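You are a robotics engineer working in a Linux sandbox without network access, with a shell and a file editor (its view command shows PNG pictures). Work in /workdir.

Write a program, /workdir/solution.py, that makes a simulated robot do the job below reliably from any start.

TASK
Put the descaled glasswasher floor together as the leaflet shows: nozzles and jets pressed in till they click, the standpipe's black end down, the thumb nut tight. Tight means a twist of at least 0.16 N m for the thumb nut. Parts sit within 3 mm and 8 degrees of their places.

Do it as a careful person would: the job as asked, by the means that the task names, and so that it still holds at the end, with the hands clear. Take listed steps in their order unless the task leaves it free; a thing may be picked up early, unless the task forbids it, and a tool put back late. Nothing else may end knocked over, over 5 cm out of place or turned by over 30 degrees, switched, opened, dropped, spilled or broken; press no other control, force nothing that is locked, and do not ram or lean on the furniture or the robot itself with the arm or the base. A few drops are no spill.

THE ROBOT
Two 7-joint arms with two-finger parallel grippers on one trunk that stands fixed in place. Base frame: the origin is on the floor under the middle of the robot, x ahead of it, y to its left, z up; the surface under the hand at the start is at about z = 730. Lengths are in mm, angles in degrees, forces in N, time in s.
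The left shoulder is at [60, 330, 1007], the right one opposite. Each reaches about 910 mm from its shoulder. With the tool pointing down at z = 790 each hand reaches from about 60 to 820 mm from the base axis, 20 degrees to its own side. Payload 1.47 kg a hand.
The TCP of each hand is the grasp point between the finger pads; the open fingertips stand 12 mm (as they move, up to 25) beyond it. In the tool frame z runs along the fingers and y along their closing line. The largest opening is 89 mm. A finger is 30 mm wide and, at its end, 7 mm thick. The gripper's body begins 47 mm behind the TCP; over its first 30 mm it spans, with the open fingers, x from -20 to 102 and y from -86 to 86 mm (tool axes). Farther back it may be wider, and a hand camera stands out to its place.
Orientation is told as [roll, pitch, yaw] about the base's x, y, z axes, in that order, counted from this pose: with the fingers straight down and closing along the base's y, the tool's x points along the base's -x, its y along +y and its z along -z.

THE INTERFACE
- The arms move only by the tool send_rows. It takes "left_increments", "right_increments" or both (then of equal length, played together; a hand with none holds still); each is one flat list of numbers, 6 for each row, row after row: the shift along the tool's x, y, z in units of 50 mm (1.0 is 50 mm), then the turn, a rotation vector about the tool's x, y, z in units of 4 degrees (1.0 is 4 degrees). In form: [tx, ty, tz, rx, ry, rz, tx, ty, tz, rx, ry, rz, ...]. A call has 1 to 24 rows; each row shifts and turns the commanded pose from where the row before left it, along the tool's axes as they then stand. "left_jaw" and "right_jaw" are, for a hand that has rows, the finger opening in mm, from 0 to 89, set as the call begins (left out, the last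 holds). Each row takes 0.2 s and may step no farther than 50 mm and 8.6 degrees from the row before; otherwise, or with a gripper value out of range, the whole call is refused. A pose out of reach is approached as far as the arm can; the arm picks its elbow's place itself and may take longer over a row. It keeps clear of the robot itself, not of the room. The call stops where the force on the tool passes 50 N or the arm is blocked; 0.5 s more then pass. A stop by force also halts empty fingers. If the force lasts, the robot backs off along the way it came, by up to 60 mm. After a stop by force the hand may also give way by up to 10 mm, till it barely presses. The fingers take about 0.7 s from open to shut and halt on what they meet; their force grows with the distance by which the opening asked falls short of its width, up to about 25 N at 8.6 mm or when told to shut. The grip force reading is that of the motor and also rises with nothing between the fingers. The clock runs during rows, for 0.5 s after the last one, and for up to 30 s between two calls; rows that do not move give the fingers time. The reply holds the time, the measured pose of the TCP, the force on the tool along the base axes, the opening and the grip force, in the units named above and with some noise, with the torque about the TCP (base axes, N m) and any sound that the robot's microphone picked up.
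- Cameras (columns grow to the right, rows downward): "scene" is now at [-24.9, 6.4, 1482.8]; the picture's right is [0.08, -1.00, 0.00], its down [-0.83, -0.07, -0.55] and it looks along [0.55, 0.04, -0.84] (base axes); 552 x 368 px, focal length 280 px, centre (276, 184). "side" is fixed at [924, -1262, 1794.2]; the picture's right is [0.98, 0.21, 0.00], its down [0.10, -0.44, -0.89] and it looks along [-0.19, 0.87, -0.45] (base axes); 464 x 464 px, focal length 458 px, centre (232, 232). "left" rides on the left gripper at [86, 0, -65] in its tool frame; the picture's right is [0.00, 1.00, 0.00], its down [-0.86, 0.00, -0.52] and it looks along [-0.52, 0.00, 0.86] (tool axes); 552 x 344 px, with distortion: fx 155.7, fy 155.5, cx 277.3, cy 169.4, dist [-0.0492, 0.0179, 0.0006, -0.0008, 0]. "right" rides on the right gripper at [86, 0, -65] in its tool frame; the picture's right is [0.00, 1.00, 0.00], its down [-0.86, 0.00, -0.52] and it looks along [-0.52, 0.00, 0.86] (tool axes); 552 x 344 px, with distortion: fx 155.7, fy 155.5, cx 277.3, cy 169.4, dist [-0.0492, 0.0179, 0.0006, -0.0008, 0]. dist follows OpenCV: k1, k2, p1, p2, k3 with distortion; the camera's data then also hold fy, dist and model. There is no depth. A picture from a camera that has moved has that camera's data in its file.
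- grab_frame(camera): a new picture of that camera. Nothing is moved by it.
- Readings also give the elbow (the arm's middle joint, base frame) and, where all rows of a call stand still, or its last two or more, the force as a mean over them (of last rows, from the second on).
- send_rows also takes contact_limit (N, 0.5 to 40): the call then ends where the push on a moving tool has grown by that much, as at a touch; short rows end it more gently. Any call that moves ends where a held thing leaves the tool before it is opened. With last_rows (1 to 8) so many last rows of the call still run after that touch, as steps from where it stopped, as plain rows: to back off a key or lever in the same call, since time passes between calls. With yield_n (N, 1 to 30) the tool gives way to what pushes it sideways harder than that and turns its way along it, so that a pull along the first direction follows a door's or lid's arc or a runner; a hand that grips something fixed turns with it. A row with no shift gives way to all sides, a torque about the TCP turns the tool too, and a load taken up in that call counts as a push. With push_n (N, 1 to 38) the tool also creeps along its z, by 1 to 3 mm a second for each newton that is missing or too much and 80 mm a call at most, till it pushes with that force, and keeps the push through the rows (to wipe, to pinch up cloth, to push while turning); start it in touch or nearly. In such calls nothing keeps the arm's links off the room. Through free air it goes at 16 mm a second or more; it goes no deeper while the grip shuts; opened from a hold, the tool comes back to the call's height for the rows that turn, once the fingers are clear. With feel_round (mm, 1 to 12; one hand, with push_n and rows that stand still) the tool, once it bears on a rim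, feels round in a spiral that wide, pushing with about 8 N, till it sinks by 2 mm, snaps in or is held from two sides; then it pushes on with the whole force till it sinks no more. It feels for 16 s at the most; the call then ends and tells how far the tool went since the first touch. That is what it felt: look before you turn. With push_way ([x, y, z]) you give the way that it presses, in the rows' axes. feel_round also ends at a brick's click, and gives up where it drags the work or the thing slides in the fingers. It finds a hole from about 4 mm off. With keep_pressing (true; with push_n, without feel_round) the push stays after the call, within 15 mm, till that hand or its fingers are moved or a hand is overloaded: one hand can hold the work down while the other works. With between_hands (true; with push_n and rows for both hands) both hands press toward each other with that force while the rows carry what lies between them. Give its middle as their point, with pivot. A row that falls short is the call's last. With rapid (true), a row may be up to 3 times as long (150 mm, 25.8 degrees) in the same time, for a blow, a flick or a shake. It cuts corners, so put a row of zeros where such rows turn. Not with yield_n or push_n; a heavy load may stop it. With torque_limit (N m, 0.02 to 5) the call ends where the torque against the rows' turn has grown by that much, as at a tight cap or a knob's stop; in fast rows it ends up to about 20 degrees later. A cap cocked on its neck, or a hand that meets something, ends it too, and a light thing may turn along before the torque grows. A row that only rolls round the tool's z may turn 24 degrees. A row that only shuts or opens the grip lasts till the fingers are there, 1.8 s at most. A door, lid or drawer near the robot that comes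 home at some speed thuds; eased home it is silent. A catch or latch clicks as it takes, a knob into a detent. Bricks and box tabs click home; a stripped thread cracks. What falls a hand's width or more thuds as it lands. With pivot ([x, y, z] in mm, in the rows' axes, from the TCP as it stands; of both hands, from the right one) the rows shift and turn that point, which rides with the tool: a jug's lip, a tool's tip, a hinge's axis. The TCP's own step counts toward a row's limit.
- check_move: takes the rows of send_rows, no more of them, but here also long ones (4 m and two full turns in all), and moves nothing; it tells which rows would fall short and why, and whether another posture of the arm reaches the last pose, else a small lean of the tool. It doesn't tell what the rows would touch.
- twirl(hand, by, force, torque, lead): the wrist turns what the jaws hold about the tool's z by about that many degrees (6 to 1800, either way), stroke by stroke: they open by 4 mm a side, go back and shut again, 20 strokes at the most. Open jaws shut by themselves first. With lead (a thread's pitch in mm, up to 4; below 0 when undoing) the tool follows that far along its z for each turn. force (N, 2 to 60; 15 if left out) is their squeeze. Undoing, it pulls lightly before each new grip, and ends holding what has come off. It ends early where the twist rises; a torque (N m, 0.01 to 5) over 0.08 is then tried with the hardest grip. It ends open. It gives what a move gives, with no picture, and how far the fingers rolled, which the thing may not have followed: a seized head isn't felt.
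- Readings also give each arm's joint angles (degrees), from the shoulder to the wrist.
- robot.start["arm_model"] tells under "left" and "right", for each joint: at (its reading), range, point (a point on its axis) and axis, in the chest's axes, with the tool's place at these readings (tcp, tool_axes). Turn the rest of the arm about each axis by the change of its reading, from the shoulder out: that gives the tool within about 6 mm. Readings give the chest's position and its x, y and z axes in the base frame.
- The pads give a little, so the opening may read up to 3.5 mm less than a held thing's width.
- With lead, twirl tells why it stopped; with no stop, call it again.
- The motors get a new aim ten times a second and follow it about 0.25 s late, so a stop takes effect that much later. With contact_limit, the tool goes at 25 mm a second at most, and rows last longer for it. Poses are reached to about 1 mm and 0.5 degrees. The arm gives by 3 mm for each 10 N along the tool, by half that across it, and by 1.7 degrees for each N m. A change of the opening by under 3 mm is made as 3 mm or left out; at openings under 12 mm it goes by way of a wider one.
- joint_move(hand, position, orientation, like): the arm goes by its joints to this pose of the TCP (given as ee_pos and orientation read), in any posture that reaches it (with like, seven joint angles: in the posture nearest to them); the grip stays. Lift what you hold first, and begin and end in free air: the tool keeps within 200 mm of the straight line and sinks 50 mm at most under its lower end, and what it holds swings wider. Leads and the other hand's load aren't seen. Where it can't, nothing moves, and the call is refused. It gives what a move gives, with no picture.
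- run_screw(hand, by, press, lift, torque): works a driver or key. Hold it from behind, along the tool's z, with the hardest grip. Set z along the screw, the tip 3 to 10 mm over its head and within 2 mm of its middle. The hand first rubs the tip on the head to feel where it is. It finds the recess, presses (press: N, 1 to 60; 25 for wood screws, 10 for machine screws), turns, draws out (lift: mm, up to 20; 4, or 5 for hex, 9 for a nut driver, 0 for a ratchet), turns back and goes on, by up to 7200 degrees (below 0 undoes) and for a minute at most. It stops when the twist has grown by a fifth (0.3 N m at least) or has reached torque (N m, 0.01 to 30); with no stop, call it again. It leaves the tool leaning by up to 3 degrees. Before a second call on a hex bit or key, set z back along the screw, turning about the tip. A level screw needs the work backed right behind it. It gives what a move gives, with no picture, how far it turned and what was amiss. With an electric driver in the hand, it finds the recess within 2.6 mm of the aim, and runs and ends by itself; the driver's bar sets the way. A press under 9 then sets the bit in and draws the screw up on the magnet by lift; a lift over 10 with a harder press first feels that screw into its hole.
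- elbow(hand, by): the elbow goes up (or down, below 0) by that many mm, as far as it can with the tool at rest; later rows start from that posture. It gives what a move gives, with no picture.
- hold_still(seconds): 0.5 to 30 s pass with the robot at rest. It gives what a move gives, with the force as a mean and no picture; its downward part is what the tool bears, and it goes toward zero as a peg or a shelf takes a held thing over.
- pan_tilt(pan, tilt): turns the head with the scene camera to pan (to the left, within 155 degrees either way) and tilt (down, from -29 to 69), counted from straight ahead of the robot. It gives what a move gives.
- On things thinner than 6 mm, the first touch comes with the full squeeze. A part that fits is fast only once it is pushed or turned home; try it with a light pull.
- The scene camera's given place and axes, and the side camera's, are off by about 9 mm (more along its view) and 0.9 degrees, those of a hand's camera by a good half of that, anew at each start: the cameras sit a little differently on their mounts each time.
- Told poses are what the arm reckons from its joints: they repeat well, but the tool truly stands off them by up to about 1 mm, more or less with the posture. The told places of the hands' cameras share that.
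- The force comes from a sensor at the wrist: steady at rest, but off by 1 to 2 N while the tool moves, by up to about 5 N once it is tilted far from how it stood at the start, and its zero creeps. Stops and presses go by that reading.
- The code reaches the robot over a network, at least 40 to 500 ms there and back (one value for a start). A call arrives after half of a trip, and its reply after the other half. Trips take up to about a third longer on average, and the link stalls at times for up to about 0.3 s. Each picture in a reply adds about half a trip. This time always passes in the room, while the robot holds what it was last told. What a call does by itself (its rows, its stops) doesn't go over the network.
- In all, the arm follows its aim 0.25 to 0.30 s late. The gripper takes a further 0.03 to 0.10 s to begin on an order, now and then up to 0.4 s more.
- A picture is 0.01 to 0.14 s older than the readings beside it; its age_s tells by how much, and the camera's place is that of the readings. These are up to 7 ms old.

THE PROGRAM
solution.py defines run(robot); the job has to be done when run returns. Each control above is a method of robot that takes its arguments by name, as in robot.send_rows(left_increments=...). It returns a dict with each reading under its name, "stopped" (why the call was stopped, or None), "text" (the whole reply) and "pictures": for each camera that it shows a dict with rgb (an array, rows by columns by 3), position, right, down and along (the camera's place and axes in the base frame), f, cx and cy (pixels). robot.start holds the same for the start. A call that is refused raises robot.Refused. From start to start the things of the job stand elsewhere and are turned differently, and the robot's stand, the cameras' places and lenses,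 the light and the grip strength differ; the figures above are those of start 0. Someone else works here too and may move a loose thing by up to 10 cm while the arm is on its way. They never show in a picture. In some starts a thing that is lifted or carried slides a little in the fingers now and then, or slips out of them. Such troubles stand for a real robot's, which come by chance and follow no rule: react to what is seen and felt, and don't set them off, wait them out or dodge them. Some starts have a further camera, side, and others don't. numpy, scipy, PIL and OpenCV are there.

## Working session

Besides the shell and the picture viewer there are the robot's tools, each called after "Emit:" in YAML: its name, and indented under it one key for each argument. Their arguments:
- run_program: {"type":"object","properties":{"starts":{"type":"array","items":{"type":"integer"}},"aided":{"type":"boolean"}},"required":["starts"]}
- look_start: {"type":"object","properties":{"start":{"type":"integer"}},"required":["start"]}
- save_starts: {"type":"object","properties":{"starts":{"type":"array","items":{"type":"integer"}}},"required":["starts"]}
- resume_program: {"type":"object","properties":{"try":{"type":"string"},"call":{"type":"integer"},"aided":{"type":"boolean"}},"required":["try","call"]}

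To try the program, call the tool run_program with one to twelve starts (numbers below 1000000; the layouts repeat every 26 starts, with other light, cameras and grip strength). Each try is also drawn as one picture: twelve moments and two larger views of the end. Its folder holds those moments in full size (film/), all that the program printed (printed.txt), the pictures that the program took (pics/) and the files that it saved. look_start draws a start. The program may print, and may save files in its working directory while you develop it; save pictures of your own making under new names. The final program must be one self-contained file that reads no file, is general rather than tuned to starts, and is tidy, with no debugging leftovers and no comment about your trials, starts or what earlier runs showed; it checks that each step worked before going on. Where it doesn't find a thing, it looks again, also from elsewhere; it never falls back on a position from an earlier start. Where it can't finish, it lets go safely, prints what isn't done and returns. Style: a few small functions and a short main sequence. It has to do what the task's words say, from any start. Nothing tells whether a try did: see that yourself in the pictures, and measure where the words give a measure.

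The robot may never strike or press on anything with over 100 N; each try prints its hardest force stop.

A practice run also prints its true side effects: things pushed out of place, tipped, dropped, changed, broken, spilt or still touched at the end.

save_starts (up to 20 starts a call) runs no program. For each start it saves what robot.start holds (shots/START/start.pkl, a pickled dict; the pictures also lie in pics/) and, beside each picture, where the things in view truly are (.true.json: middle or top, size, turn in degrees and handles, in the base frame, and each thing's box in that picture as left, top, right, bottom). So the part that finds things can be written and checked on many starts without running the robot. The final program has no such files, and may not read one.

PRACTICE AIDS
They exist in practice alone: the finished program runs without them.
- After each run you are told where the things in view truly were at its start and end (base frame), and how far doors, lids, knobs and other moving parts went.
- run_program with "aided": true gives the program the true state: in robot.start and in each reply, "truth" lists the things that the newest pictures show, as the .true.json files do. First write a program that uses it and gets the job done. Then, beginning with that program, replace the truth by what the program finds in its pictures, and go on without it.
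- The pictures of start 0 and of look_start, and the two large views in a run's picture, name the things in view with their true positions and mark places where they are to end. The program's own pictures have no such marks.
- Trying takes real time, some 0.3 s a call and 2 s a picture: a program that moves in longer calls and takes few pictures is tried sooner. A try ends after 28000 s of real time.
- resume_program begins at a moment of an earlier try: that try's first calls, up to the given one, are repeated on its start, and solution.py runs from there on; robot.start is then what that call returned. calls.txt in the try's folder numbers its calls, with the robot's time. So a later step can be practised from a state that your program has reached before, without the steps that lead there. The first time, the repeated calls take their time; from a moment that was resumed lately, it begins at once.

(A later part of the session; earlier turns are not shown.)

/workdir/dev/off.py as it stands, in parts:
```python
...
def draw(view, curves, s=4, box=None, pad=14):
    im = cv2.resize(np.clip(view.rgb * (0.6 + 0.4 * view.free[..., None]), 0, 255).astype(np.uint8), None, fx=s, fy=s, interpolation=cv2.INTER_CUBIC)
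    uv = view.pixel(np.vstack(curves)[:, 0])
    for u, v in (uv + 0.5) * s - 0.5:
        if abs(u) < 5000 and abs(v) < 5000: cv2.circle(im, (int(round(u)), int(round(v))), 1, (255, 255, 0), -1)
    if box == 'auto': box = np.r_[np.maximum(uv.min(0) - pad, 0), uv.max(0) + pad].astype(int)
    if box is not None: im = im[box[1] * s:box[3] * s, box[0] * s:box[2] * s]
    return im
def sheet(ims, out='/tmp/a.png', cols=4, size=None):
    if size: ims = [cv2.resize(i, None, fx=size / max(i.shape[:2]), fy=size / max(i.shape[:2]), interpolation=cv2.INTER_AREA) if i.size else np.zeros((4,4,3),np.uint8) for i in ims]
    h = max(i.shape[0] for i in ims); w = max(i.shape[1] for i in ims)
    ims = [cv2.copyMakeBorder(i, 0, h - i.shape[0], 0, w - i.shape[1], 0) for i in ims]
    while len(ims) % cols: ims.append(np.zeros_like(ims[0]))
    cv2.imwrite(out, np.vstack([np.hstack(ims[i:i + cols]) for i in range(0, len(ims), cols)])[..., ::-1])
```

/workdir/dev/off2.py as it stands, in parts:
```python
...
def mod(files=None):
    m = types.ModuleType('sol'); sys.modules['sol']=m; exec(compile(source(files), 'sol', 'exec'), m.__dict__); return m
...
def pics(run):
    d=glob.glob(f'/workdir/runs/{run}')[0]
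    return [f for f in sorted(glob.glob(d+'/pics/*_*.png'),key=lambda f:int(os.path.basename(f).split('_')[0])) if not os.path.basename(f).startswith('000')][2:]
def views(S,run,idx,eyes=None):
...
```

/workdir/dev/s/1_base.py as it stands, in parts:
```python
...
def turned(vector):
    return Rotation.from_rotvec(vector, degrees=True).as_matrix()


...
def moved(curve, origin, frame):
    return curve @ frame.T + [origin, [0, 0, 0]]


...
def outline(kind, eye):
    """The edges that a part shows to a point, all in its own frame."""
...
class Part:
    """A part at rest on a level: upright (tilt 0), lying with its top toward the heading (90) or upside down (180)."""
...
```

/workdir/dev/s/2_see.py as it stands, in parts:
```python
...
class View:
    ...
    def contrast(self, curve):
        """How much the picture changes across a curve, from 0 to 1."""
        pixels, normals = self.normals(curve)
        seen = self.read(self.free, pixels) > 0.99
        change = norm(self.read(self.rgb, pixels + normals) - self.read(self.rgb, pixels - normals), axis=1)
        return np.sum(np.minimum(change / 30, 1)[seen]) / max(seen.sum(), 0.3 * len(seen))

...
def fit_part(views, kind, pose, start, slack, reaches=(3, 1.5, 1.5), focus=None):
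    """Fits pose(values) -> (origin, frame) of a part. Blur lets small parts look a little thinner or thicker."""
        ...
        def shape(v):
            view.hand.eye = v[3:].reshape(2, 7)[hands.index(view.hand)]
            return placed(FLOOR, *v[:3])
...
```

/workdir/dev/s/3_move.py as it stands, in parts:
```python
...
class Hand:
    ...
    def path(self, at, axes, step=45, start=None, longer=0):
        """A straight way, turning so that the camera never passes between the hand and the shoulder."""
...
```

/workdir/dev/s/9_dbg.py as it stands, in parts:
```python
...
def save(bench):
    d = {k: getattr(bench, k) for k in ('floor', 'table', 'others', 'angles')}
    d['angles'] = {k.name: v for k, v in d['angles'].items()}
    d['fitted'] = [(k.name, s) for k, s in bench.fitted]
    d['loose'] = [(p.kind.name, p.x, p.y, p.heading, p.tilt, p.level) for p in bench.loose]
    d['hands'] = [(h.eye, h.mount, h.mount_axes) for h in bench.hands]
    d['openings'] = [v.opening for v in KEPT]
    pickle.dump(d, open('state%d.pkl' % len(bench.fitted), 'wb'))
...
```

```bash
cd /workdir/runs; ls -l --time-style=full-iso 023*/survey.pkl 023*/printed.txt | awk '{print $7,$9}' | sort; tail -1 023_start0/calls.txt; awk '/LOWER.*1.5 /,/DONE thumb/' 027_start3/printed.txt | cut -c1-420; grep -n "LOWER" -B2 027_start3/printed.txt | cut -c1-330 | grep -v "^--" | grep -E "\['|LOWER"
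```

```text
13:03:59.134914668 023_start8/printed.txt
13:04:02.821833448 023_start4/printed.txt
13:04:03.508917197 023_start2/printed.txt
13:04:31.537169626 023_start10/printed.txt
13:04:57.698428697 023_start6/printed.txt
13:05:02.865170771 023_start7/printed.txt
13:05:05.507344012 023_start1/printed.txt
13:05:06.497170904 023_start8/survey.pkl
13:05:10.941171067 023_start2/survey.pkl
13:05:12.101171109 023_start3/printed.txt
13:05:26.281171627 023_start4/survey.pkl
13:05:52.500344601 023_start9/printed.txt
13:06:00.842907494 023_start5/printed.txt
13:06:02.155382815 023_start0/printed.txt
13:06:07.605173138 023_start11/printed.txt
13:06:08.701173178 023_start6/survey.pkl
13:06:14.589173393 023_start7/survey.pkl
13:06:22.993173700 023_start1/survey.pkl
13:06:59.609175038 023_start5/survey.pkl
13:07:02.730676005 023_start9/survey.pkl
13:07:06.190714909 023_start0/survey.pkl
13:07:08.605175367 023_start11/survey.pkl
28 44.1 s grab_frame
  LOWER [-0.07 -0.08  1.5 ] [-2.8 -3.6  3.7]
  . r 1174.2 [515.2  80.  889.9] h-115 [-0. -0.] F [ 0.1 -0.4  0.2] w 47.2 J [48, 31, -7, 86, 4, 62, 154] ez 1228 ['fingers rolled: 1060.0', 'strokes: 7']
  . r 1236.2 [515.   79.1 886.9] h-126 [1. 1.] F [-0.4 -0.5  0.1] w 47.2 J [51, 32, -12, 86, 8, 62, 162] ez 1226 ['fingers rolled: 910.0', 'strokes: 6']
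  . r 1260.9 [514.5  79.6 886.5] h-61 [1. 0.] F [-0.4 -0.4  0.1] w 47.2 J [42, 31, -1, 87, 1, 61, 102] ez 1229 ['fingers rolled: 133.0', 'strokes: 3', 'stopped: the twist at the wrist rose to the torque asked for']
  . r 1262.1 [514.5  79.6 886.5] h-61 [1. 0.] F [-0.2 -0.4  0.1] w 59.2 J [42, 31, -1, 87, 1, 61, 102] ez 1229 
  WAY 25 0 0
  . r 1263.0 [514.4  80.1 910.4] h-61 [1. 1.] F [-0.1 -0.3  0. ] w 59.2 J [43, 30, -1, 85, 1, 64, 102] ez 1234 
  . r 1267.1 [ 401.3 -449.4 1000.3] h-0 [-0. -0.] F [ 0.  -0.1  0.3] w 59.2 J [17, -26, -31, 133, -14, 70, -6] ez 1289 
  . r 1269.5 [ 399.9 -450.1 1000.3] h-0 [-0.  0.] F [-0.3  0.   0.2] w 59.2 J [-18, -22, -1, 133, 0, 68, -18] ez 1298 
DONE thumb nut 19 clock 1057.3 1269.5
89:  LOWER [-0.52  0.16 -0.  ] [-0.5  0.   0.4]
118:  LOWER [-0.28  0.29 -0.2 ] [-1.  -0.6  1.4]
148:  LOWER [ 0.02 -0.02 25.8 ] [-0.4 -0.4  0.3]
149-  . r 204.2 [414.2  -6.1 789.8] h46 [ 0. -1.] F [ 4.4  0.2 11.5] w 46.4 J [0, 24, 43, 125, -28, 38, 17] ez 1258 ['the right tool went since the first touch: [-1.7, -1.1, 0.1]']
151:  LOWER [-0.22 -0.01 -0.3 ] [ 3.3 -0.9 12.1]
181:  LOWER [-0.21 -0.    0.3 ] [-0.2  0.3  0. ]
210:  LOWER [-0.17 -0.09  0.1 ] [-0.4  0.1 -0.1]
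240:  LOWER [-0.66  0.02  0.1 ] [-0.3  0.  -1. ]
270:  LOWER [-0.38  0.35 56.9 ] [-0.4 -0.9  0.5]
271-  . l 329.0 [513.6  81.  830.1] h-40 [-6. -8.] F [-0.8 -0.2  0.1] w 44.0 J [-12, 19, 41, 126, -20, 30, 3] ez 1270 ['the left tool went since the first touch: [-0.2, -0.5, -57.0]', 'stopped in row 2 (left hand): it sank and bears again, or is held from two sides; the commanded pose is now the measured one']
273:  LOWER [ 0.   -0.1   0.21] [-0.6 -0.2  0.2]
698:  LOWER [-0.52  0.16  0.1 ] [-0.3  0.2 -0.1]
728:  LOWER [-0.26 -0.13 24.8 ] [0.2 0.2 0.7]
729-  . l 664.5 [515.8  78.9 860.2] h-30 [ 0. -0.] F [-0.2  0.   0.9] w 34.0 J [-3, 20, 35, 114, -15, 50, 9] ez 1267 ['the left tool went since the first touch: [-0.1, -1.0, -25.0]', 'stopped in row 2 (left hand): it sank and bears again, or is held from two sides; the commanded pose is now the measured one']
731:  LOWER [-0.24 -0.03  0.1 ] [-0.2  0.2  0.6]
1214:  LOWER [ 0.48 -0.02  0.1 ] [ 0.  -0.2  0.5]
1243:  LOWER [-0.27 -0.06  2.1 ] [0.1 0.3 0.3]
1244-  . r 1109.9 [514.   78.7 894.6] h45 [ 1. -0.] F [-2.6 -2.6  1.9] w 31.2 J [13, 35, 37, 87, -22, 64, 10] ez 1220 ['the right tool went since the first touch: [-1.0, -1.1, -0.6]', 'stopped in row 2 (right hand): it sank and bears again, or is held from two sides; the commanded pose is now the measured one']
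1246:  LOWER [-0.07 -0.08  1.5 ] [-2.8 -3.6  3.7]
```

```bash
cd /workdir/runs/027_start3; sed -n '138,156p;262,275p;722,732p;1236,1246p' printed.txt | cut -c1-330; grep -B1 -E "^  ARM" printed.txt | grep -oE "picture [0-9]+" | tr '\n' ' '; grep -B2 -E "^  ARM" printed.txt | grep -oE "picture [0-9]+" | tr '\n' ' '
```

```text
  WAY 25 25 0
  . r 178.9 [ 494.2 -256.1  807.7] h15 [-0. -0.] F [-0.3  0.  -0.7] w 46.8 J [-30, 12, 39, 134, -13, 36, 4] ez 1284 
  . r 180.8 [415.7  -4.7 858.6] h45 [-0. -0.] F [-0.1  0.1 -0.7] w 46.8 J [-8, 17, 53, 122, -18, 48, 10] ez 1278 
  . r 181.7 [414.7  -5.5 833.2] h45 [-0. -0.] F [ 0.  -0.2 -0.6] w 46.8 J [-6, 20, 50, 123, -22, 45, 13] ez 1271 
  . r 182.8 [414.9  -5.7 833.5] h45 [-0. -0.] F [-0.2  0.  -0.7] w 46.8 J [-6, 20, 50, 123, -22, 45, 13] ez 1271 
  . picture 22
  HELD filter cup [-0.43  0.41] [0.86]
  FLOOR [-0.15  0.03  0.04] [0.98]
  . r 184.0 [416.   -5.4 821. ] h45 [-0. -0.] F [ 0.1  0.4 -0.6] w 46.8 J [-5, 21, 49, 124, -24, 43, 14] ez 1266 
  . r 185.4 [416.   -5.4 815.8] h45 [-0. -0.] F [-0.4 -0.4  0.3] w 46.8 J [-4, 22, 48, 124, -24, 43, 15] ez 1264 ["stopped in row 4 (right hand): the force on the tool changed by as much as was asked; the commanded pose now lies on the row's line, as far along as the tool got"]
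  LOWER [ 0.02 -0.02 25.8 ] [-0.4 -0.4  0.3]
  . r 204.2 [414.2  -6.1 789.8] h46 [ 0. -1.] F [ 4.4  0.2 11.5] w 46.4 J [0, 24, 43, 125, -28, 38, 17] ez 1258 ['the right tool went since the first touch: [-1.7, -1.1, 0.1]']
  . r 205.1 [414.5  -6.1 789.7] h45 [ 0. -1.] F [ 3.3 -0.9 12.1] w 46.4 J [0, 24, 43, 125, -28, 39, 17] ez 1257 
  LOWER [-0.22 -0.01 -0.3 ] [ 3.3 -0.9 12.1]
  . r 207.2 [414.6  -6.2 789.8] h45 [ 0. -1.] F [ 0.   0.3 -0.5] w 58.8 J [0, 24, 43, 125, -27, 39, 17] ez 1257 
  WAY 25 0 0
  . r 208.1 [410.4  -7.7 807.8] h45 [-1.  0.] F [-0.3 -0.1 -0.3] w 58.8 J [-2, 22, 46, 125, -24, 42, 14] ez 1263 
  . r 211.0 [ 399.8 -450.2  997.2] h0 [-0.  0.] F [-0.3  0.9  0. ] w 58.8 J [-37, -23, 16, 133, 6, 69, -25] ez 1295 
  . r 212.3 [ 399.6 -450.   999.8] h-0 [0. 0.] F [ 0.4 -0.2 -0.4] w 58.8 J [-18, -22, 0, 133, 0, 68, -19] ez 1297 
  . l 316.1 [514.3  81.8 937.6] h-40 [-6. -8.] F [-0.2 -0.9 -1.7] w 44.0 J [-21, 6, 50, 119, -5, 46, -8] ez 1293 
  . l 317.0 [514.1  80.8 912.5] h-40 [-6. -8.] F [-0.5 -0.5 -1.5] w 44.0 J [-19, 9, 49, 121, -7, 42, -6] ez 1291 
  . l 318.1 [514.2  81.2 912.9] h-40 [-6. -8.] F [-0.3 -0.8 -1.6] w 44.0 J [-20, 9, 49, 122, -7, 42, -6] ez 1291 
  . picture 34
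  HELD wash arm [0.53 0.11] [0.44]
  FLOOR [ 1.26 -0.07 -0.06] [0.76]
  . l 319.4 [513.2  81.9 900.4] h-40 [-6. -8.] F [-0.4 -0.7 -1.6] w 44.0 J [-19, 10, 48, 123, -9, 40, -5] ez 1289 
  . l 321.1 [513.5  81.5 886.8] h-40 [-6. -8.] F [-0.4 -0.9  0.5] w 44.0 J [-18, 12, 47, 123, -11, 38, -3] ez 1286 ["stopped in row 5 (left hand): the force on the tool changed by as much as was asked; the commanded pose now lies on the row's line, as far along as the tool got"]
  LOWER [-0.38  0.35 56.9 ] [-0.4 -0.9  0.5]
  . l 329.0 [513.6  81.  830.1] h-40 [-6. -8.] F [-0.8 -0.2  0.1] w 44.0 J [-12, 19, 41, 126, -20, 30, 3] ez 1270 ['the left tool went since the first touch: [-0.2, -0.5, -57.0]', 'stopped in row 2 (left hand): it sank and bears again, or is held from two sides; the commanded pose is now the measured one']
  . l 329.9 [513.6  80.9 830.1] h-40 [-6. -8.] F [-0.6 -0.2  0.2] w 44.0 J [-12, 19, 41, 126, -21, 30, 3] ez 1270 
  LOWER [ 0.   -0.1   0.21] [-0.6 -0.2  0.2]
  . l 331.1 [513.7  80.9 830.1] h-40 [-6. -8.] F [-0.3 -0.6  0.2] w 55.6 J [-13, 19, 41, 125, -20, 31, 2] ez 1269 
  WAY 75 0 0
  . l 654.8 [514.7  80.6 911.6] h-30 [ 0. -0.] F [-0.2  0.2 -0.3] w 34.0 J [-6, 15, 37, 110, -11, 57, 6] ez 1278 
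  . picture 60
  HELD rinse arm [-0.86 -0.32] [0.77]
  FLOOR [ 1.07 -0.11 -0.11] [0.71]
  . l 656.1 [516.   80.5 899.8] h-30 [ 0. -0.] F [-0.2  0.3 -0.2] w 34.0 J [-5, 16, 37, 111, -12, 56, 7] ez 1276 
  . l 657.9 [515.7  79.9 885. ] h-30 [ 0. -0.] F [0.2 0.2 0.7] w 34.0 J [-5, 17, 36, 112, -13, 53, 8] ez 1273 ["stopped in row 6 (left hand): the force on the tool changed by as much as was asked; the commanded pose now lies on the row's line, as far along as the tool got"]
  LOWER [-0.26 -0.13 24.8 ] [0.2 0.2 0.7]
  . l 664.5 [515.8  78.9 860.2] h-30 [ 0. -0.] F [-0.2  0.   0.9] w 34.0 J [-3, 20, 35, 114, -15, 50, 9] ez 1267 ['the left tool went since the first touch: [-0.1, -1.0, -25.0]', 'stopped in row 2 (left hand): it sank and bears again, or is held from two sides; the commanded pose is now the measured one']
  . l 665.3 [515.8  78.9 860.3] h-30 [0. 0.] F [-0.2  0.2  0.6] w 34.0 J [-3, 20, 35, 113, -15, 50, 9] ez 1267 
  LOWER [-0.24 -0.03  0.1 ] [-0.2  0.2  0.6]
  . l 666.6 [515.9  78.9 860.3] h-30 [0. 0.] F [-0.2  0.2  0.4] w 46.0 J [-3, 20, 35, 113, -15, 50, 9] ez 1267 
  . r 1099.1 [515.6  79.8 912. ] h45 [ 0. -0.] F [-0.3 -0.2  0. ] w 32.0 J [13, 35, 38, 84, -22, 67, 10] ez 1221 
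  . r 1100.2 [514.8  79.3 911.2] h45 [0. 0.] F [ 0.1 -0.3 -0.5] w 32.0 J [13, 35, 38, 84, -22, 67, 10] ez 1220 
  . picture 91
  HELD thumb nut [-0.28 -0.23] [0.73]
  FLOOR [ 0.02 -0.11  0.09] [0.72]
  . r 1101.5 [515.1  79.3 898.5] h45 [0. 0.] F [-0.1 -0.3 -0.4] w 32.0 J [14, 36, 37, 85, -23, 66, 10] ez 1217 
  . r 1103.1 [514.8  79.7 895.2] h45 [ 0. -0.] F [0.1 0.3 0.3] w 32.0 J [14, 36, 37, 85, -23, 65, 11] ez 1217 ["stopped in row 2 (right hand): the force on the tool changed by as much as was asked; the commanded pose now lies on the row's line, as far along as the tool got"]
  LOWER [-0.27 -0.06  2.1 ] [0.1 0.3 0.3]
  . r 1109.9 [514.   78.7 894.6] h45 [ 1. -0.] F [-2.6 -2.6  1.9] w 31.2 J [13, 35, 37, 87, -22, 64, 10] ez 1220 ['the right tool went since the first touch: [-1.0, -1.1, -0.6]', 'stopped in row 2 (right hand): it sank and bears again, or is held from two sides; the commanded pose is now the measured one']
  . r 1110.8 [514.2  78.9 894.6] h45 [0. 0.] F [-2.8 -3.6  3.7] w 31.2 J [14, 36, 37, 85, -22, 65, 10] ez 1218 
  LOWER [-0.07 -0.08  1.5 ] [-2.8 -3.6  3.7]
picture 53 picture 54 picture 83 picture 84 picture 85 picture 92 picture 93 picture 100 picture 38 picture 42 picture 46 picture 50 picture 51 picture 52 picture 53 picture 54 picture 65 picture 70 picture 75 picture 82 picture 83 picture 84 picture 85 picture 92 picture 93 picture 100 
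```

```bash
cd /workdir/dev; cat off.py | head -60; cat > sh.py <<'E'
# sh.py RUN idx... : contact sheet of a run's pictures
from off2 import *
from PIL import Image
P=pics(sys.argv[1]+'*'); idx=[int(a) for a in sys.argv[2:]]
ims=[np.array(Image.open(P[i]).convert('RGB')) for i in idx]
for im,i in zip(ims,idx): cv2.putText(im,str(i),(4,16),0,0.6,(255,255,0),2)
while len(ims)%2 and len(ims)>1: ims.append(0*ims[0])
im=np.vstack([np.hstack(ims[i:i+2]) for i in range(0,len(ims),2)])
if os.path.exists('/tmp/a.png'): os.remove('/tmp/a.png')
Image.fromarray(im).resize((int(im.shape[1]*1.3),int(im.shape[0]*1.3)),Image.LANCZOS).save('/tmp/a.png')
E
python3 sh.py 027 50 52 53 54 92 93
```

```text
import sys, json, glob, pickle, types, numpy as np, cv2
def module(files):
    m = types.ModuleType('sol'); exec(compile(''.join(open('/workdir/dev/src/' + f).read() for f in files), 'sol', 'exec'), m.__dict__); return m
def loadpic(path):
    c = json.load(open(path.replace('.png', '.json')))
    c = {k: (np.array(v) if isinstance(v, list) else v) for k, v in c.items()}
    c['rgb'] = cv2.imread(path)[..., ::-1].copy(); return c
class FakeRobot:
    def __init__(s, start=0): s.start = pickle.load(open(f'/workdir/shots/{start % 26}/start.pkl', 'rb'))
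    def hold_still(s, **k): return s.start
    def grab_frame(s, **k): return s.start
def fakehand(S, side, eye=None):
    h = S.Hand(FakeRobot(), side); h.mount = np.array([86.4, 0, -64.2]); h.mount_axes = np.array([[0, -.8564, -.5163], [1, 0, 0], [0, -.5163, .8564]])
    if eye is not None: h.eye = np.array(eye, float)
    return h
def draw(view, curves, s=4, box=None, pad=14):
    im = cv2.resize(np.clip(view.rgb * (0.6 + 0.4 * view.free[..., None]), 0, 255).astype(np.uint8), None, fx=s, fy=s, interpolation=cv2.INTER_CUBIC)
    uv = view.pixel(np.vstack(curves)[:, 0])
    for u, v in (uv + 0.5) * s - 0.5:
        if abs(u) < 5000 and abs(v) < 5000: cv2.circle(im, (int(round(u)), int(round(v))), 1, (255, 255, 0), -1)
    if box == 'auto': box = np.r_[np.maximum(uv.min(0) - pad, 0), uv.max(0) + pad].astype(int)
    if box is not None: im = im[box[1] * s:box[3] * s, box[0] * s:box[2] * s]
    return im
def sheet(ims, out='/tmp/a.png', cols=4, size=None):
    if size: ims = [cv2.resize(i, None, fx=size / max(i.shape[:2]), fy=size / max(i.shape[:2]), interpolation=cv2.INTER_AREA) if i.size else np.zeros((4,4,3),np.uint8) for i in ims]
    h = max(i.shape[0] for i in ims); w = max(i.shape[1] for i in ims)
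    ims = [cv2.copyMakeBorder(i, 0, h - i.shape[0], 0, w - i.shape[1], 0) for i in ims]
    while len(ims) % cols: ims.append(np.zeros_like(ims[0]))
    cv2.imwrite(out, np.vstack([np.hstack(ims[i:i + cols]) for i in range(0, len(ims), cols)])[..., ::-1])
```

View /tmp/a.png

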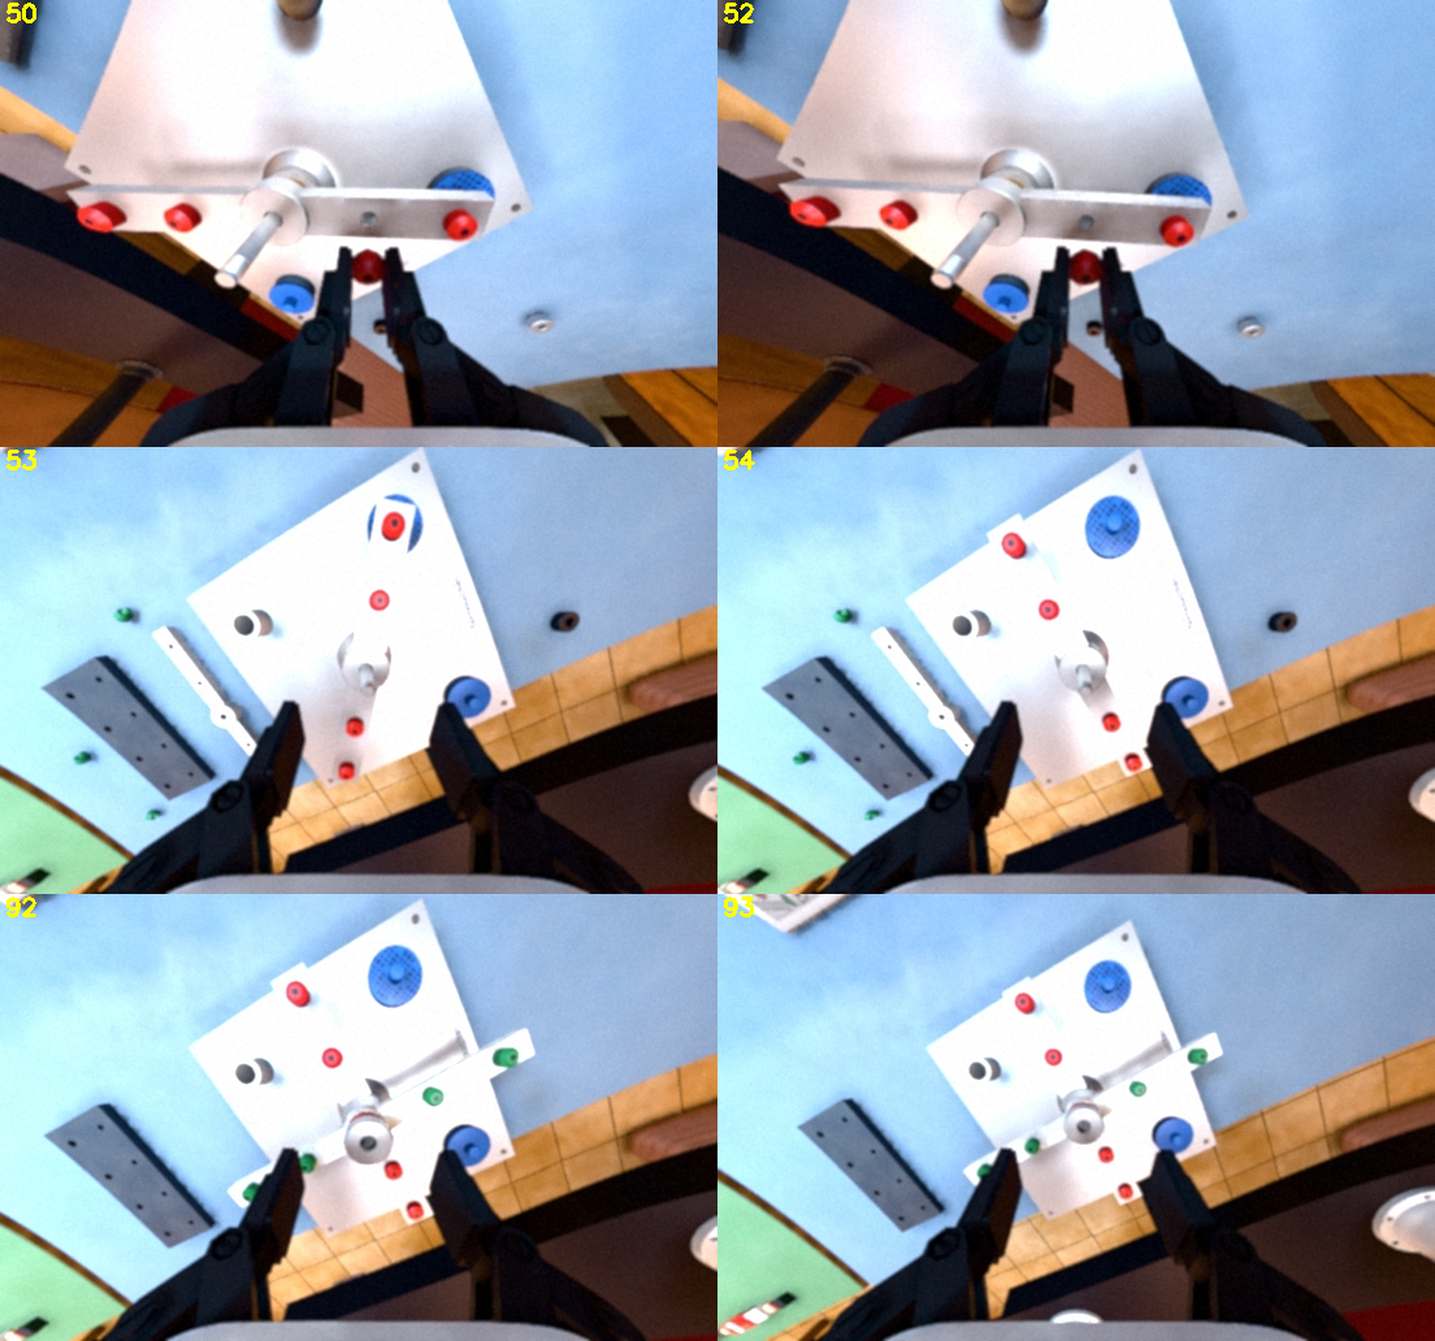

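```bash
cd /workdir/dev; cat > t19.py <<'E'
from off2 import *
S=mod()
idx=[38,42,46,50,51,52,65,70,75,82]; al=[-115,115,-60,60,60,60,112,-112,-55,55]
H,V,st=views(S,'027_start3',idx); fl=st['floor']
ims=[]
for v,i,a in zip(V,idx,al):
    kind=S.WASH if i<60 else S.RINSE
    arm=S.Part(kind,fl[0],fl[1],321 if i<60 else 330,level=kind.seat)
    def pose(v):
        frame = S.turned(v[2] * S.UP) @ S.turned([0, v[3], 0])
        return np.array([v[0], v[1], arm.level + 9 + 0.25 * abs(v[3])]) - 9 * frame[:, 2], frame
    curve = S.outline(kind, arm.frame.T @ (v.told - arm.origin))
    print(i,a)
    for tip in np.arange(-4,4.1,1):
        c,h=max((v.contrast(S.moved(curve,*pose([arm.x,arm.y,arm.heading+d,tip]))),d) for d in np.arange(-6,6,0.3))
        val,f=S.fit_part([v],kind,pose,[arm.x,arm.y,arm.heading+h,tip],[.7,.7,5,.01],(2,1.5,1.5),a)
        hole=pose(val)[0]+pose(val)[1]@[a,0,kind.bar[1]]
        if i in(46,50,52,82) or tip==0: print('  ',tip,round(c,3),val,f,hole)
        if i in (50,52) and tip in(-4,0): ims.append(draw(v,[S.moved(curve,*pose(val))],3,'auto'))
sheet(ims,cols=1)
E
rm /tmp/a.png; python3 t19.py
```

```text
38 -115
   0.0 0.814 [515.22  79.37 320.21  -0.  ] [0.59] [426.85 152.96 813.99]
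42 115
   0.0 0.762 [515.61  78.8  320.35  -0.  ] [0.52] [604.16   5.42 814.  ]
46 -60
   -4.0 0.701 [514.68  79.6  322.24  -4.  ] [0.49] [467.09 116.47 810.8 ]
   -3.0 0.706 [514.64  79.66 321.89  -3.  ] [0.54] [467.29 116.8  811.6 ]
   -2.0 0.754 [514.71  79.83 321.58  -2.  ] [0.59] [467.6 117.2 812.4]
   -1.0 0.776 [514.62  79.89 321.05  -1.  ] [0.61] [467.9  117.66 813.2 ]
   0.0 0.788 [514.46  79.74 320.39  -0.  ] [0.58] [468.23 117.99 814.  ]
   1.0 0.787 [514.4   79.99 319.9    1.  ] [0.51] [468.58 118.57 815.29]
   2.0 0.779 [514.43  80.14 319.45   2.  ] [0.45] [469.   119.01 816.59]
   3.0 0.742 [514.45  80.34 319.07   3.  ] [0.43] [469.39 119.43 817.88]
   4.0 0.694 [514.38  80.56 318.5    4.  ] [0.36] [469.81 119.99 819.17]
50 60
   -4.0 0.721 [514.93  79.59 323.31  -4.  ] [0.45] [562.64  44.04 819.17]
   -3.0 0.741 [515.91  79.68 323.61  -3.  ] [0.37] [563.93  44.29 817.88]
   -2.0 0.725 [514.34  79.71 322.49  -2.  ] [0.42] [561.77  43.3  816.59]
   -1.0 0.725 [514.27  79.74 322.1   -1.  ] [0.47] [561.54  42.94 815.3 ]
   0.0 0.712 [514.06  79.77 321.63  -0.  ] [0.51] [561.1   42.53 814.  ]
   1.0 0.702 [513.8   80.18 321.15   1.  ] [0.55] [560.58  42.49 813.2 ]
   2.0 0.705 [513.84  80.28 320.68   2.  ] [0.55] [560.37  42.18 812.4 ]
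   3.0 0.729 [513.8   80.32 320.28   3.  ] [0.54] [560.08  41.86 811.6 ]
   4.0 0.744 [513.89  80.49 319.79   4.  ] [0.51] [559.86  41.62 810.8 ]
51 60
   0.0 0.712 [513.7   80.11 321.52  -0.  ] [0.57] [560.67  42.78 814.  ]
52 60
   -4.0 0.723 [514.75  79.84 323.24  -4.  ] [0.42] [562.43  44.23 819.17]
   -3.0 0.751 [515.12  79.24 322.87  -3.  ] [0.39] [562.67  43.23 817.88]
   -2.0 0.735 [514.39  79.64 322.49  -2.  ] [0.43] [561.81  43.23 816.59]
   -1.0 0.723 [514.18  79.46 322.12  -1.  ] [0.5] [561.46  42.68 815.3 ]
   0.0 0.713 [515.79  78.07 321.59   0.  ] [0.58] [562.8  40.8 814. ]
   1.0 0.707 [513.93  79.68 321.09   1.  ] [0.53] [560.68  41.94 813.2 ]
   2.0 0.707 [514.56  79.49 320.56   2.  ] [0.45] [561.    41.29 812.4 ]
   3.0 0.721 [514.52  79.57 320.14   3.  ] [0.47] [560.72  41.   811.6 ]
   4.0 0.74 [514.77  79.38 319.75   4.  ] [0.45] [560.71  40.47 810.8 ]
65 112
   0.0 0.933 [515.47  79.98 330.01  -0.  ] [0.89] [612.47  24.   845.01]
70 -112
   0.0 0.909 [515.34  80.1  327.93  -0.  ] [0.9] [420.43 139.57 845.  ]
75 -55
   0.0 0.794 [514.89  80.92 329.59  -0.  ] [0.79] [467.46 108.75 845.  ]
82 55
   -4.0 0.798 [515.94  80.17 332.16  -4.  ] [0.75] [564.21  54.68 849.83]
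   -3.0 0.815 [515.75  80.3  331.61  -3.  ] [0.77] [563.89  54.29 848.62]
   -2.0 0.809 [515.49  80.33 331.19  -2.  ] [0.79] [563.53  53.91 847.42]
   -1.0 0.802 [515.39  80.24 330.82  -1.  ] [0.78] [563.34  53.46 846.21]
   0.0 0.79 [515.23  80.19 330.47  -0.  ] [0.78] [563.08  53.07 845.  ]
   1.0 0.761 [515.19  80.3  330.08   1.  ] [0.77] [562.91  52.84 844.29]
   2.0 0.733 [515.11  80.46 329.71   2.  ] [0.73] [562.69  52.66 843.58]
   3.0 0.769 [515.05  80.66 329.28   3.  ] [0.73] [562.45  52.5  842.87]
   4.0 0.77 [514.97  80.8  328.92   4.  ] [0.76] [562.2   52.33 842.15]
```

View /tmp/a.png

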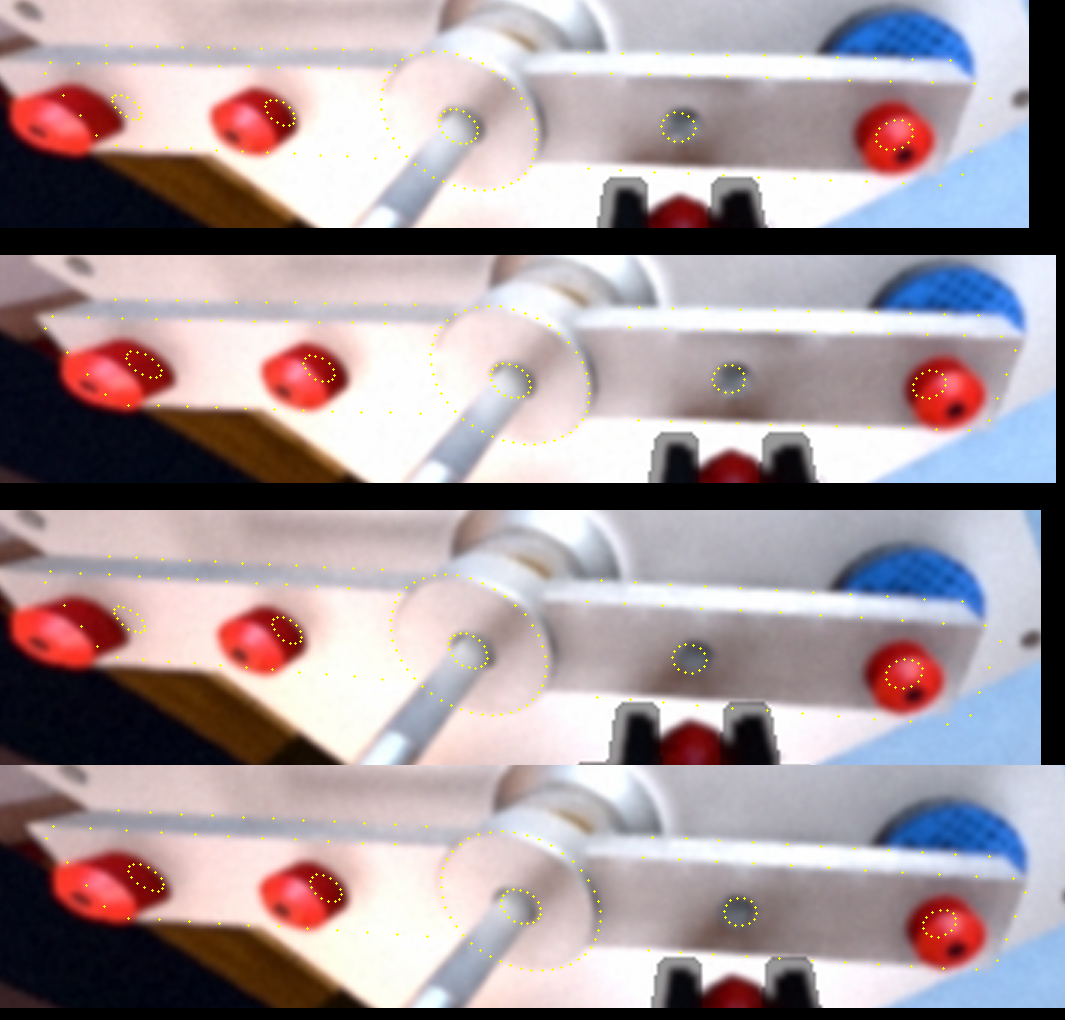

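```bash
cd /workdir; grep -iE "ARM " runs/01[5-9]*/printed.txt runs/02[0-2]*/printed.txt | cut -c1-150 | head -50; grep -n "tip" dev/src/*.py dev/exlib.py dev/ex1[5-7].py | grep -v fingertip | head
```

```text
runs/015_start0/printed.txt:    T wash arm [465.0, 50.0, 810.0] -91.0 4
runs/015_start0/printed.txt:    T wash arm [465.0, 50.0, 810.0] -90.0 4
runs/015_start0/printed.txt:    T wash arm [465.0, 50.0, 810.0] -89.0 4
runs/015_start0/printed.txt:    T wash arm [465.0, 50.0, 810.0] -89.0 4
runs/015_start0/printed.txt:    T wash arm [465.0, 50.0, 810.0] -90.0 4
runs/015_start0/printed.txt:    T wash arm [465.0, 50.0, 810.0] -89.0 4
runs/015_start0/printed.txt:    T wash arm [465.0, 50.0, 810.0] -89.0 4
runs/015_start0/printed.txt:    T wash arm [465.0, 50.0, 810.0] -89.0 4
runs/015_start0/printed.txt:    T wash arm [465.0, 50.0, 810.0] -89.0 4
runs/015_start0/printed.txt:    T wash arm [465.0, 50.0, 810.0] -89.0 4
runs/015_start0/printed.txt:    T wash arm [465.0, 50.0, 810.0] -89.0 4
runs/015_start0/printed.txt:    T wash arm [465.0, 50.0, 810.0] -92.0 4
runs/015_start0/printed.txt:    T wash arm [465.0, 50.0, 810.0] -92.0 4
runs/015_start0/printed.txt:    T wash arm [465.0, 50.0, 810.0] -91.0 4
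runs/015_start0/printed.txt:    T wash arm [465.0, 50.0, 810.0] -91.0 4
runs/015_start0/printed.txt:    T wash arm [465.0, 50.0, 810.0] -90.0 4
runs/016_start0/printed.txt:{'stopped': None, 'text': 'left hand would fall short: row 1, 2 (row 1: the arm is stretched; short by 43.0 mm and 0.0 deg
runs/016_start0/printed.txt:  . l 203.1 [601.4  -0.1 905.3] h-30.1 l90.5 F [ 2.   0.7 -2.1] w 13.5 J [33, 50, -1, 120, 2, -81, 0] ez 1153  ['the left 
runs/016_start0/printed.txt:  . l 205.7 [583.7  14.5 910.4] h-30.2 l91.1 F [ 2.5  1.2 -1.8] w 13.5 J [32, 48, -1, 125, 1, -85, 0] ez 1162  ['the left 
runs/016_start0/printed.txt:  . l 207.5 [448.9  49.9 899.5] h-60.1 l89.9 F [ 1.7  0.6 -1.8] w 13.5 J [11, 45, 3, 144, -46, -94, -8] ez 1175  ['the lef
runs/016_start0/printed.txt:  . l 208.9 [398.7  50.3 900.3] h-80.1 l90.0 F [ 1.4  0.5 -2. ] w 13.5 J [0, 46, 6, 139, -75, -86, -6] ez 1171  ['hardest 
runs/016_start0/printed.txt:  . l 214.8 [399.9 300.4 949.5] h-30.1 l-0.1 F [ 0.7  0.6 -0.2] w 13.5 J [-110, 44, 125, 140, -37, 73, 7] ez 1236  ['harde
runs/018_start0/printed.txt:    T wash arm [465.0, 50.0, 809.0] -89.0 0
runs/019_start0/printed.txt:    T wash arm [465.0, 50.0, 809.0] -86.0 0
runs/019_start0/printed.txt:    T wash arm [465.0, 49.0, 809.0] -85.0 0
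runs/020_start0/printed.txt:    T wash arm [465.0, 49.0, 809.0] -85.0 0
runs/020_start0/printed.txt:    T rinse arm [466.0, 50.0, 840.0] 0.0 0
runs/020_start0/printed.txt:  . l 505.1 [422.2  31.1 960. ] h-65.7 [127.47  15.62] F [ 2.4  1.4 -1.6] w 6.9 J [55, 81, 7, 50, -94, 164, -54] ez 997  [
runs/020_start0/printed.txt:  . r 508.8 [ 418.3  -69.4 1087.3] h0.2 [44.9   0.16] F [ 0.7  0.  -0.2] w 36.3 J [72, -31, -44, 131, 22, 51, 16] ez 1276 
runs/020_start0/printed.txt:  . r 510.4 [ 418.1   -1.5 1020. ] h0.3 [44.8   0.23] F [ 0.6 -0.4  0.2] w 36.3 J [85, -21, -51, 134, 34, 37, 9] ez 1291  
runs/020_start0/printed.txt:  . r 512.6 [ 415.1   15.8 1002.3] h0.2 [44.8   0.16] F [ 0.3 -0.9  0.4] w 36.3 J [89, -17, -53, 134, 39, 35, 5] ez 1295 {
runs/020_start0/printed.txt:  . r 514.2 [ 415.2   16.2 1003.1] h0.2 [45.    0.08] F [0.6 0.3 2.4] w 14.1 J [89, -18, -53, 135, 39, 34, 5] ez 1295 {'ri
runs/020_start0/printed.txt:  . l 515.9 [422.   31.5 960.1] h-65.9 [127.23  15.35] F [ 3.   1.2 -3.4] w 30.0 J [55, 81, 7, 50, -94, 164, -53] ez 998 {
runs/020_start0/printed.txt:  . l 517.1 [429.   15.8 956.2] h-60.0 [125.49  20.98] F [ 3.   2.4 -3. ] w 30.0 J [58, 92, 0, 32, -102, 161, -69] ez 941 
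runs/020_start0/printed.txt:  . l 519.9 [428.8  12.  959.6] h-62.4 [124.61  17.3 ] F [ 2.1  1.4 -5.7] w 30.0 J [76, 103, -73, 37, -35, 138, -79] ez 92
runs/020_start0/printed.txt:  . r 523.6 [411.7 -38.8 979.4] h67.3 [11.27 -1.07] F [-5.4 -9.2 16.8] w 14.1 J [84, -11, -45, 126, 0, 54, -28] ez 1300  [
runs/020_start0/printed.txt:  . r 525.2 [415.2 -36.5 981.5] h68.9 [8.87 0.2 ] F [-0.6  1.3  5.3] w 14.1 J [84, -8, -45, 122, 1, 58, -30] ez 1302  ['th
runs/020_start0/printed.txt:  . r 526.4 [417.5 -35.5 980.3] h70.1 [6.3  1.22] F [-3.9 -2.6  6.8] w 14.1 J [84, -5, -46, 119, 2, 61, -32] ez 1302  ['th
runs/020_start0/printed.txt:  . r 528.5 [421.6 -33.1 977.6] h71.0 [5.11 1.62] F [ 1.4 -2.   1.8] w 14.1 J [84, -3, -46, 118, 3, 62, -34] ez 1301  ['th
runs/020_start0/printed.txt:  . r 530.0 [422.5 -31.3 977.8] h71.5 [5.19 1.63] F [0.8 0.2 0.7] w 14.1 J [84, -2, -46, 117, 3, 62, -35] ez 1300 {'act_li
runs/020_start0/printed.txt:  . r 531.4 [441.2  -5.1 977.2] h80.8 [0.22 3.21] F [0.2 2.  0.6] w 14.1 J [81, 10, -44, 105, 9, 69, -47] ez 1289  ['the l
runs/020_start0/printed.txt:  . r 532.7 [425.   -2.8 988.5] h81.8 [-1.88 -3.97] F [ 3.  -1.   5.2] w 14.1 J [83, 2, -41, 111, -2, 64, -38] ez 1297  ['
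runs/020_start0/printed.txt:  . r 534.0 [415.1  -3.6 985.5] h83.6 [-1.23 -6.5 ] F [6.1 3.3 1.4] w 14.1 J [82, -1, -37, 116, -7, 61, -35] ez 1301  ['ha
runs/020_start0/printed.txt:  . r 536.8 [405.5  -2.1 982.4] h90.1 [-0.29 -6.7 ] F [4.6 0.1 1. ] w 14.1 J [81, -3, -35, 118, -8, 59, -40] ez 1302  ['ha
runs/020_start0/printed.txt:  . r 541.4 [398.3   2.  977.1] h93.6 [ 0.92 -6.76] F [ 3.7 -0.8  3.4] w 14.1 J [81, -4, -34, 120, -7, 57, -42] ez 1301  [
runs/020_start0/printed.txt:  . r 542.7 [390.    5.9 972. ] h96.1 [ 1.31 -6.6 ] F [3.8 0.1 2. ] w 14.1 J [80, -4, -32, 121, -7, 56, -44] ez 1303  ['ha
runs/020_start0/printed.txt:  . r 544.1 [382.4   8.2 967. ] h96.8 [ 1.16 -5.5 ] F [ 3.8 -1.5  2.8] w 14.1 J [79, -4, -31, 122, -6, 57, -45] ez 1302  [
runs/020_start0/printed.txt:  . r 545.6 [375.7  11.3 963.1] h97.5 [ 0.97 -5.82] F [ 2.9 -0.5  2.2] w 14.1 J [78, -4, -29, 123, -7, 56, -44] ez 1303  [
runs/020_start0/printed.txt:  . r 546.7 [369.8  13.5 958.5] h97.8 [ 1.06 -5.51] F [ 36.  -21.2  20.5] w 14.1 J [79, -4, -28, 123, -6, 55, -44] ez 1303
runs/020_start0/printed.txt:  . r 547.8 [372.7  15.8 958.1] h98.4 [ 0.87 -4.52] F [ 19.5 -25.9  23.3] w 14.1 J [78, -3, -29, 122, -5, 56, -46] ez 1302
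dev/src/a_core.py:34:    """Tool pointing down with its camera toward the heading, then leaning its tip that way."""
dev/src/a_core.py:39:    """The tool's heading, and the rotation vector that tips it from straight down."""
dev/src/b_exp.py:48:def arm_pose(x, y, z, heading, tip):
dev/src/b_exp.py:49:    """Origin and axes of an arm that tips about its hub."""
dev/src/b_exp.py:50:    axes = turned(heading * UP) @ turned([0, tip, 0])
dev/src/b_exp.py:51:    return np.array([x, y, z + 9 + 0.25 * abs(tip)]) - 9 * axes[:, 2], axes
dev/src/b_exp.py:63:    start = max(([x, y, heading + a, tip] for a in np.arange(-span, span, 0.6) for tip in np.arange(-4, 4.1, 0.5)),
dev/exlib.py:22:def pick_up(h, x, y, heading, lean, ztip=740, w=18, profile=NOZZLE):
dev/exlib.py:99:        tip = origin + (6.5 - 15) * axis; tip[2] = TABLE + 1.5
dev/exlib.py:102:        tip = origin + 6.5 * axis
```

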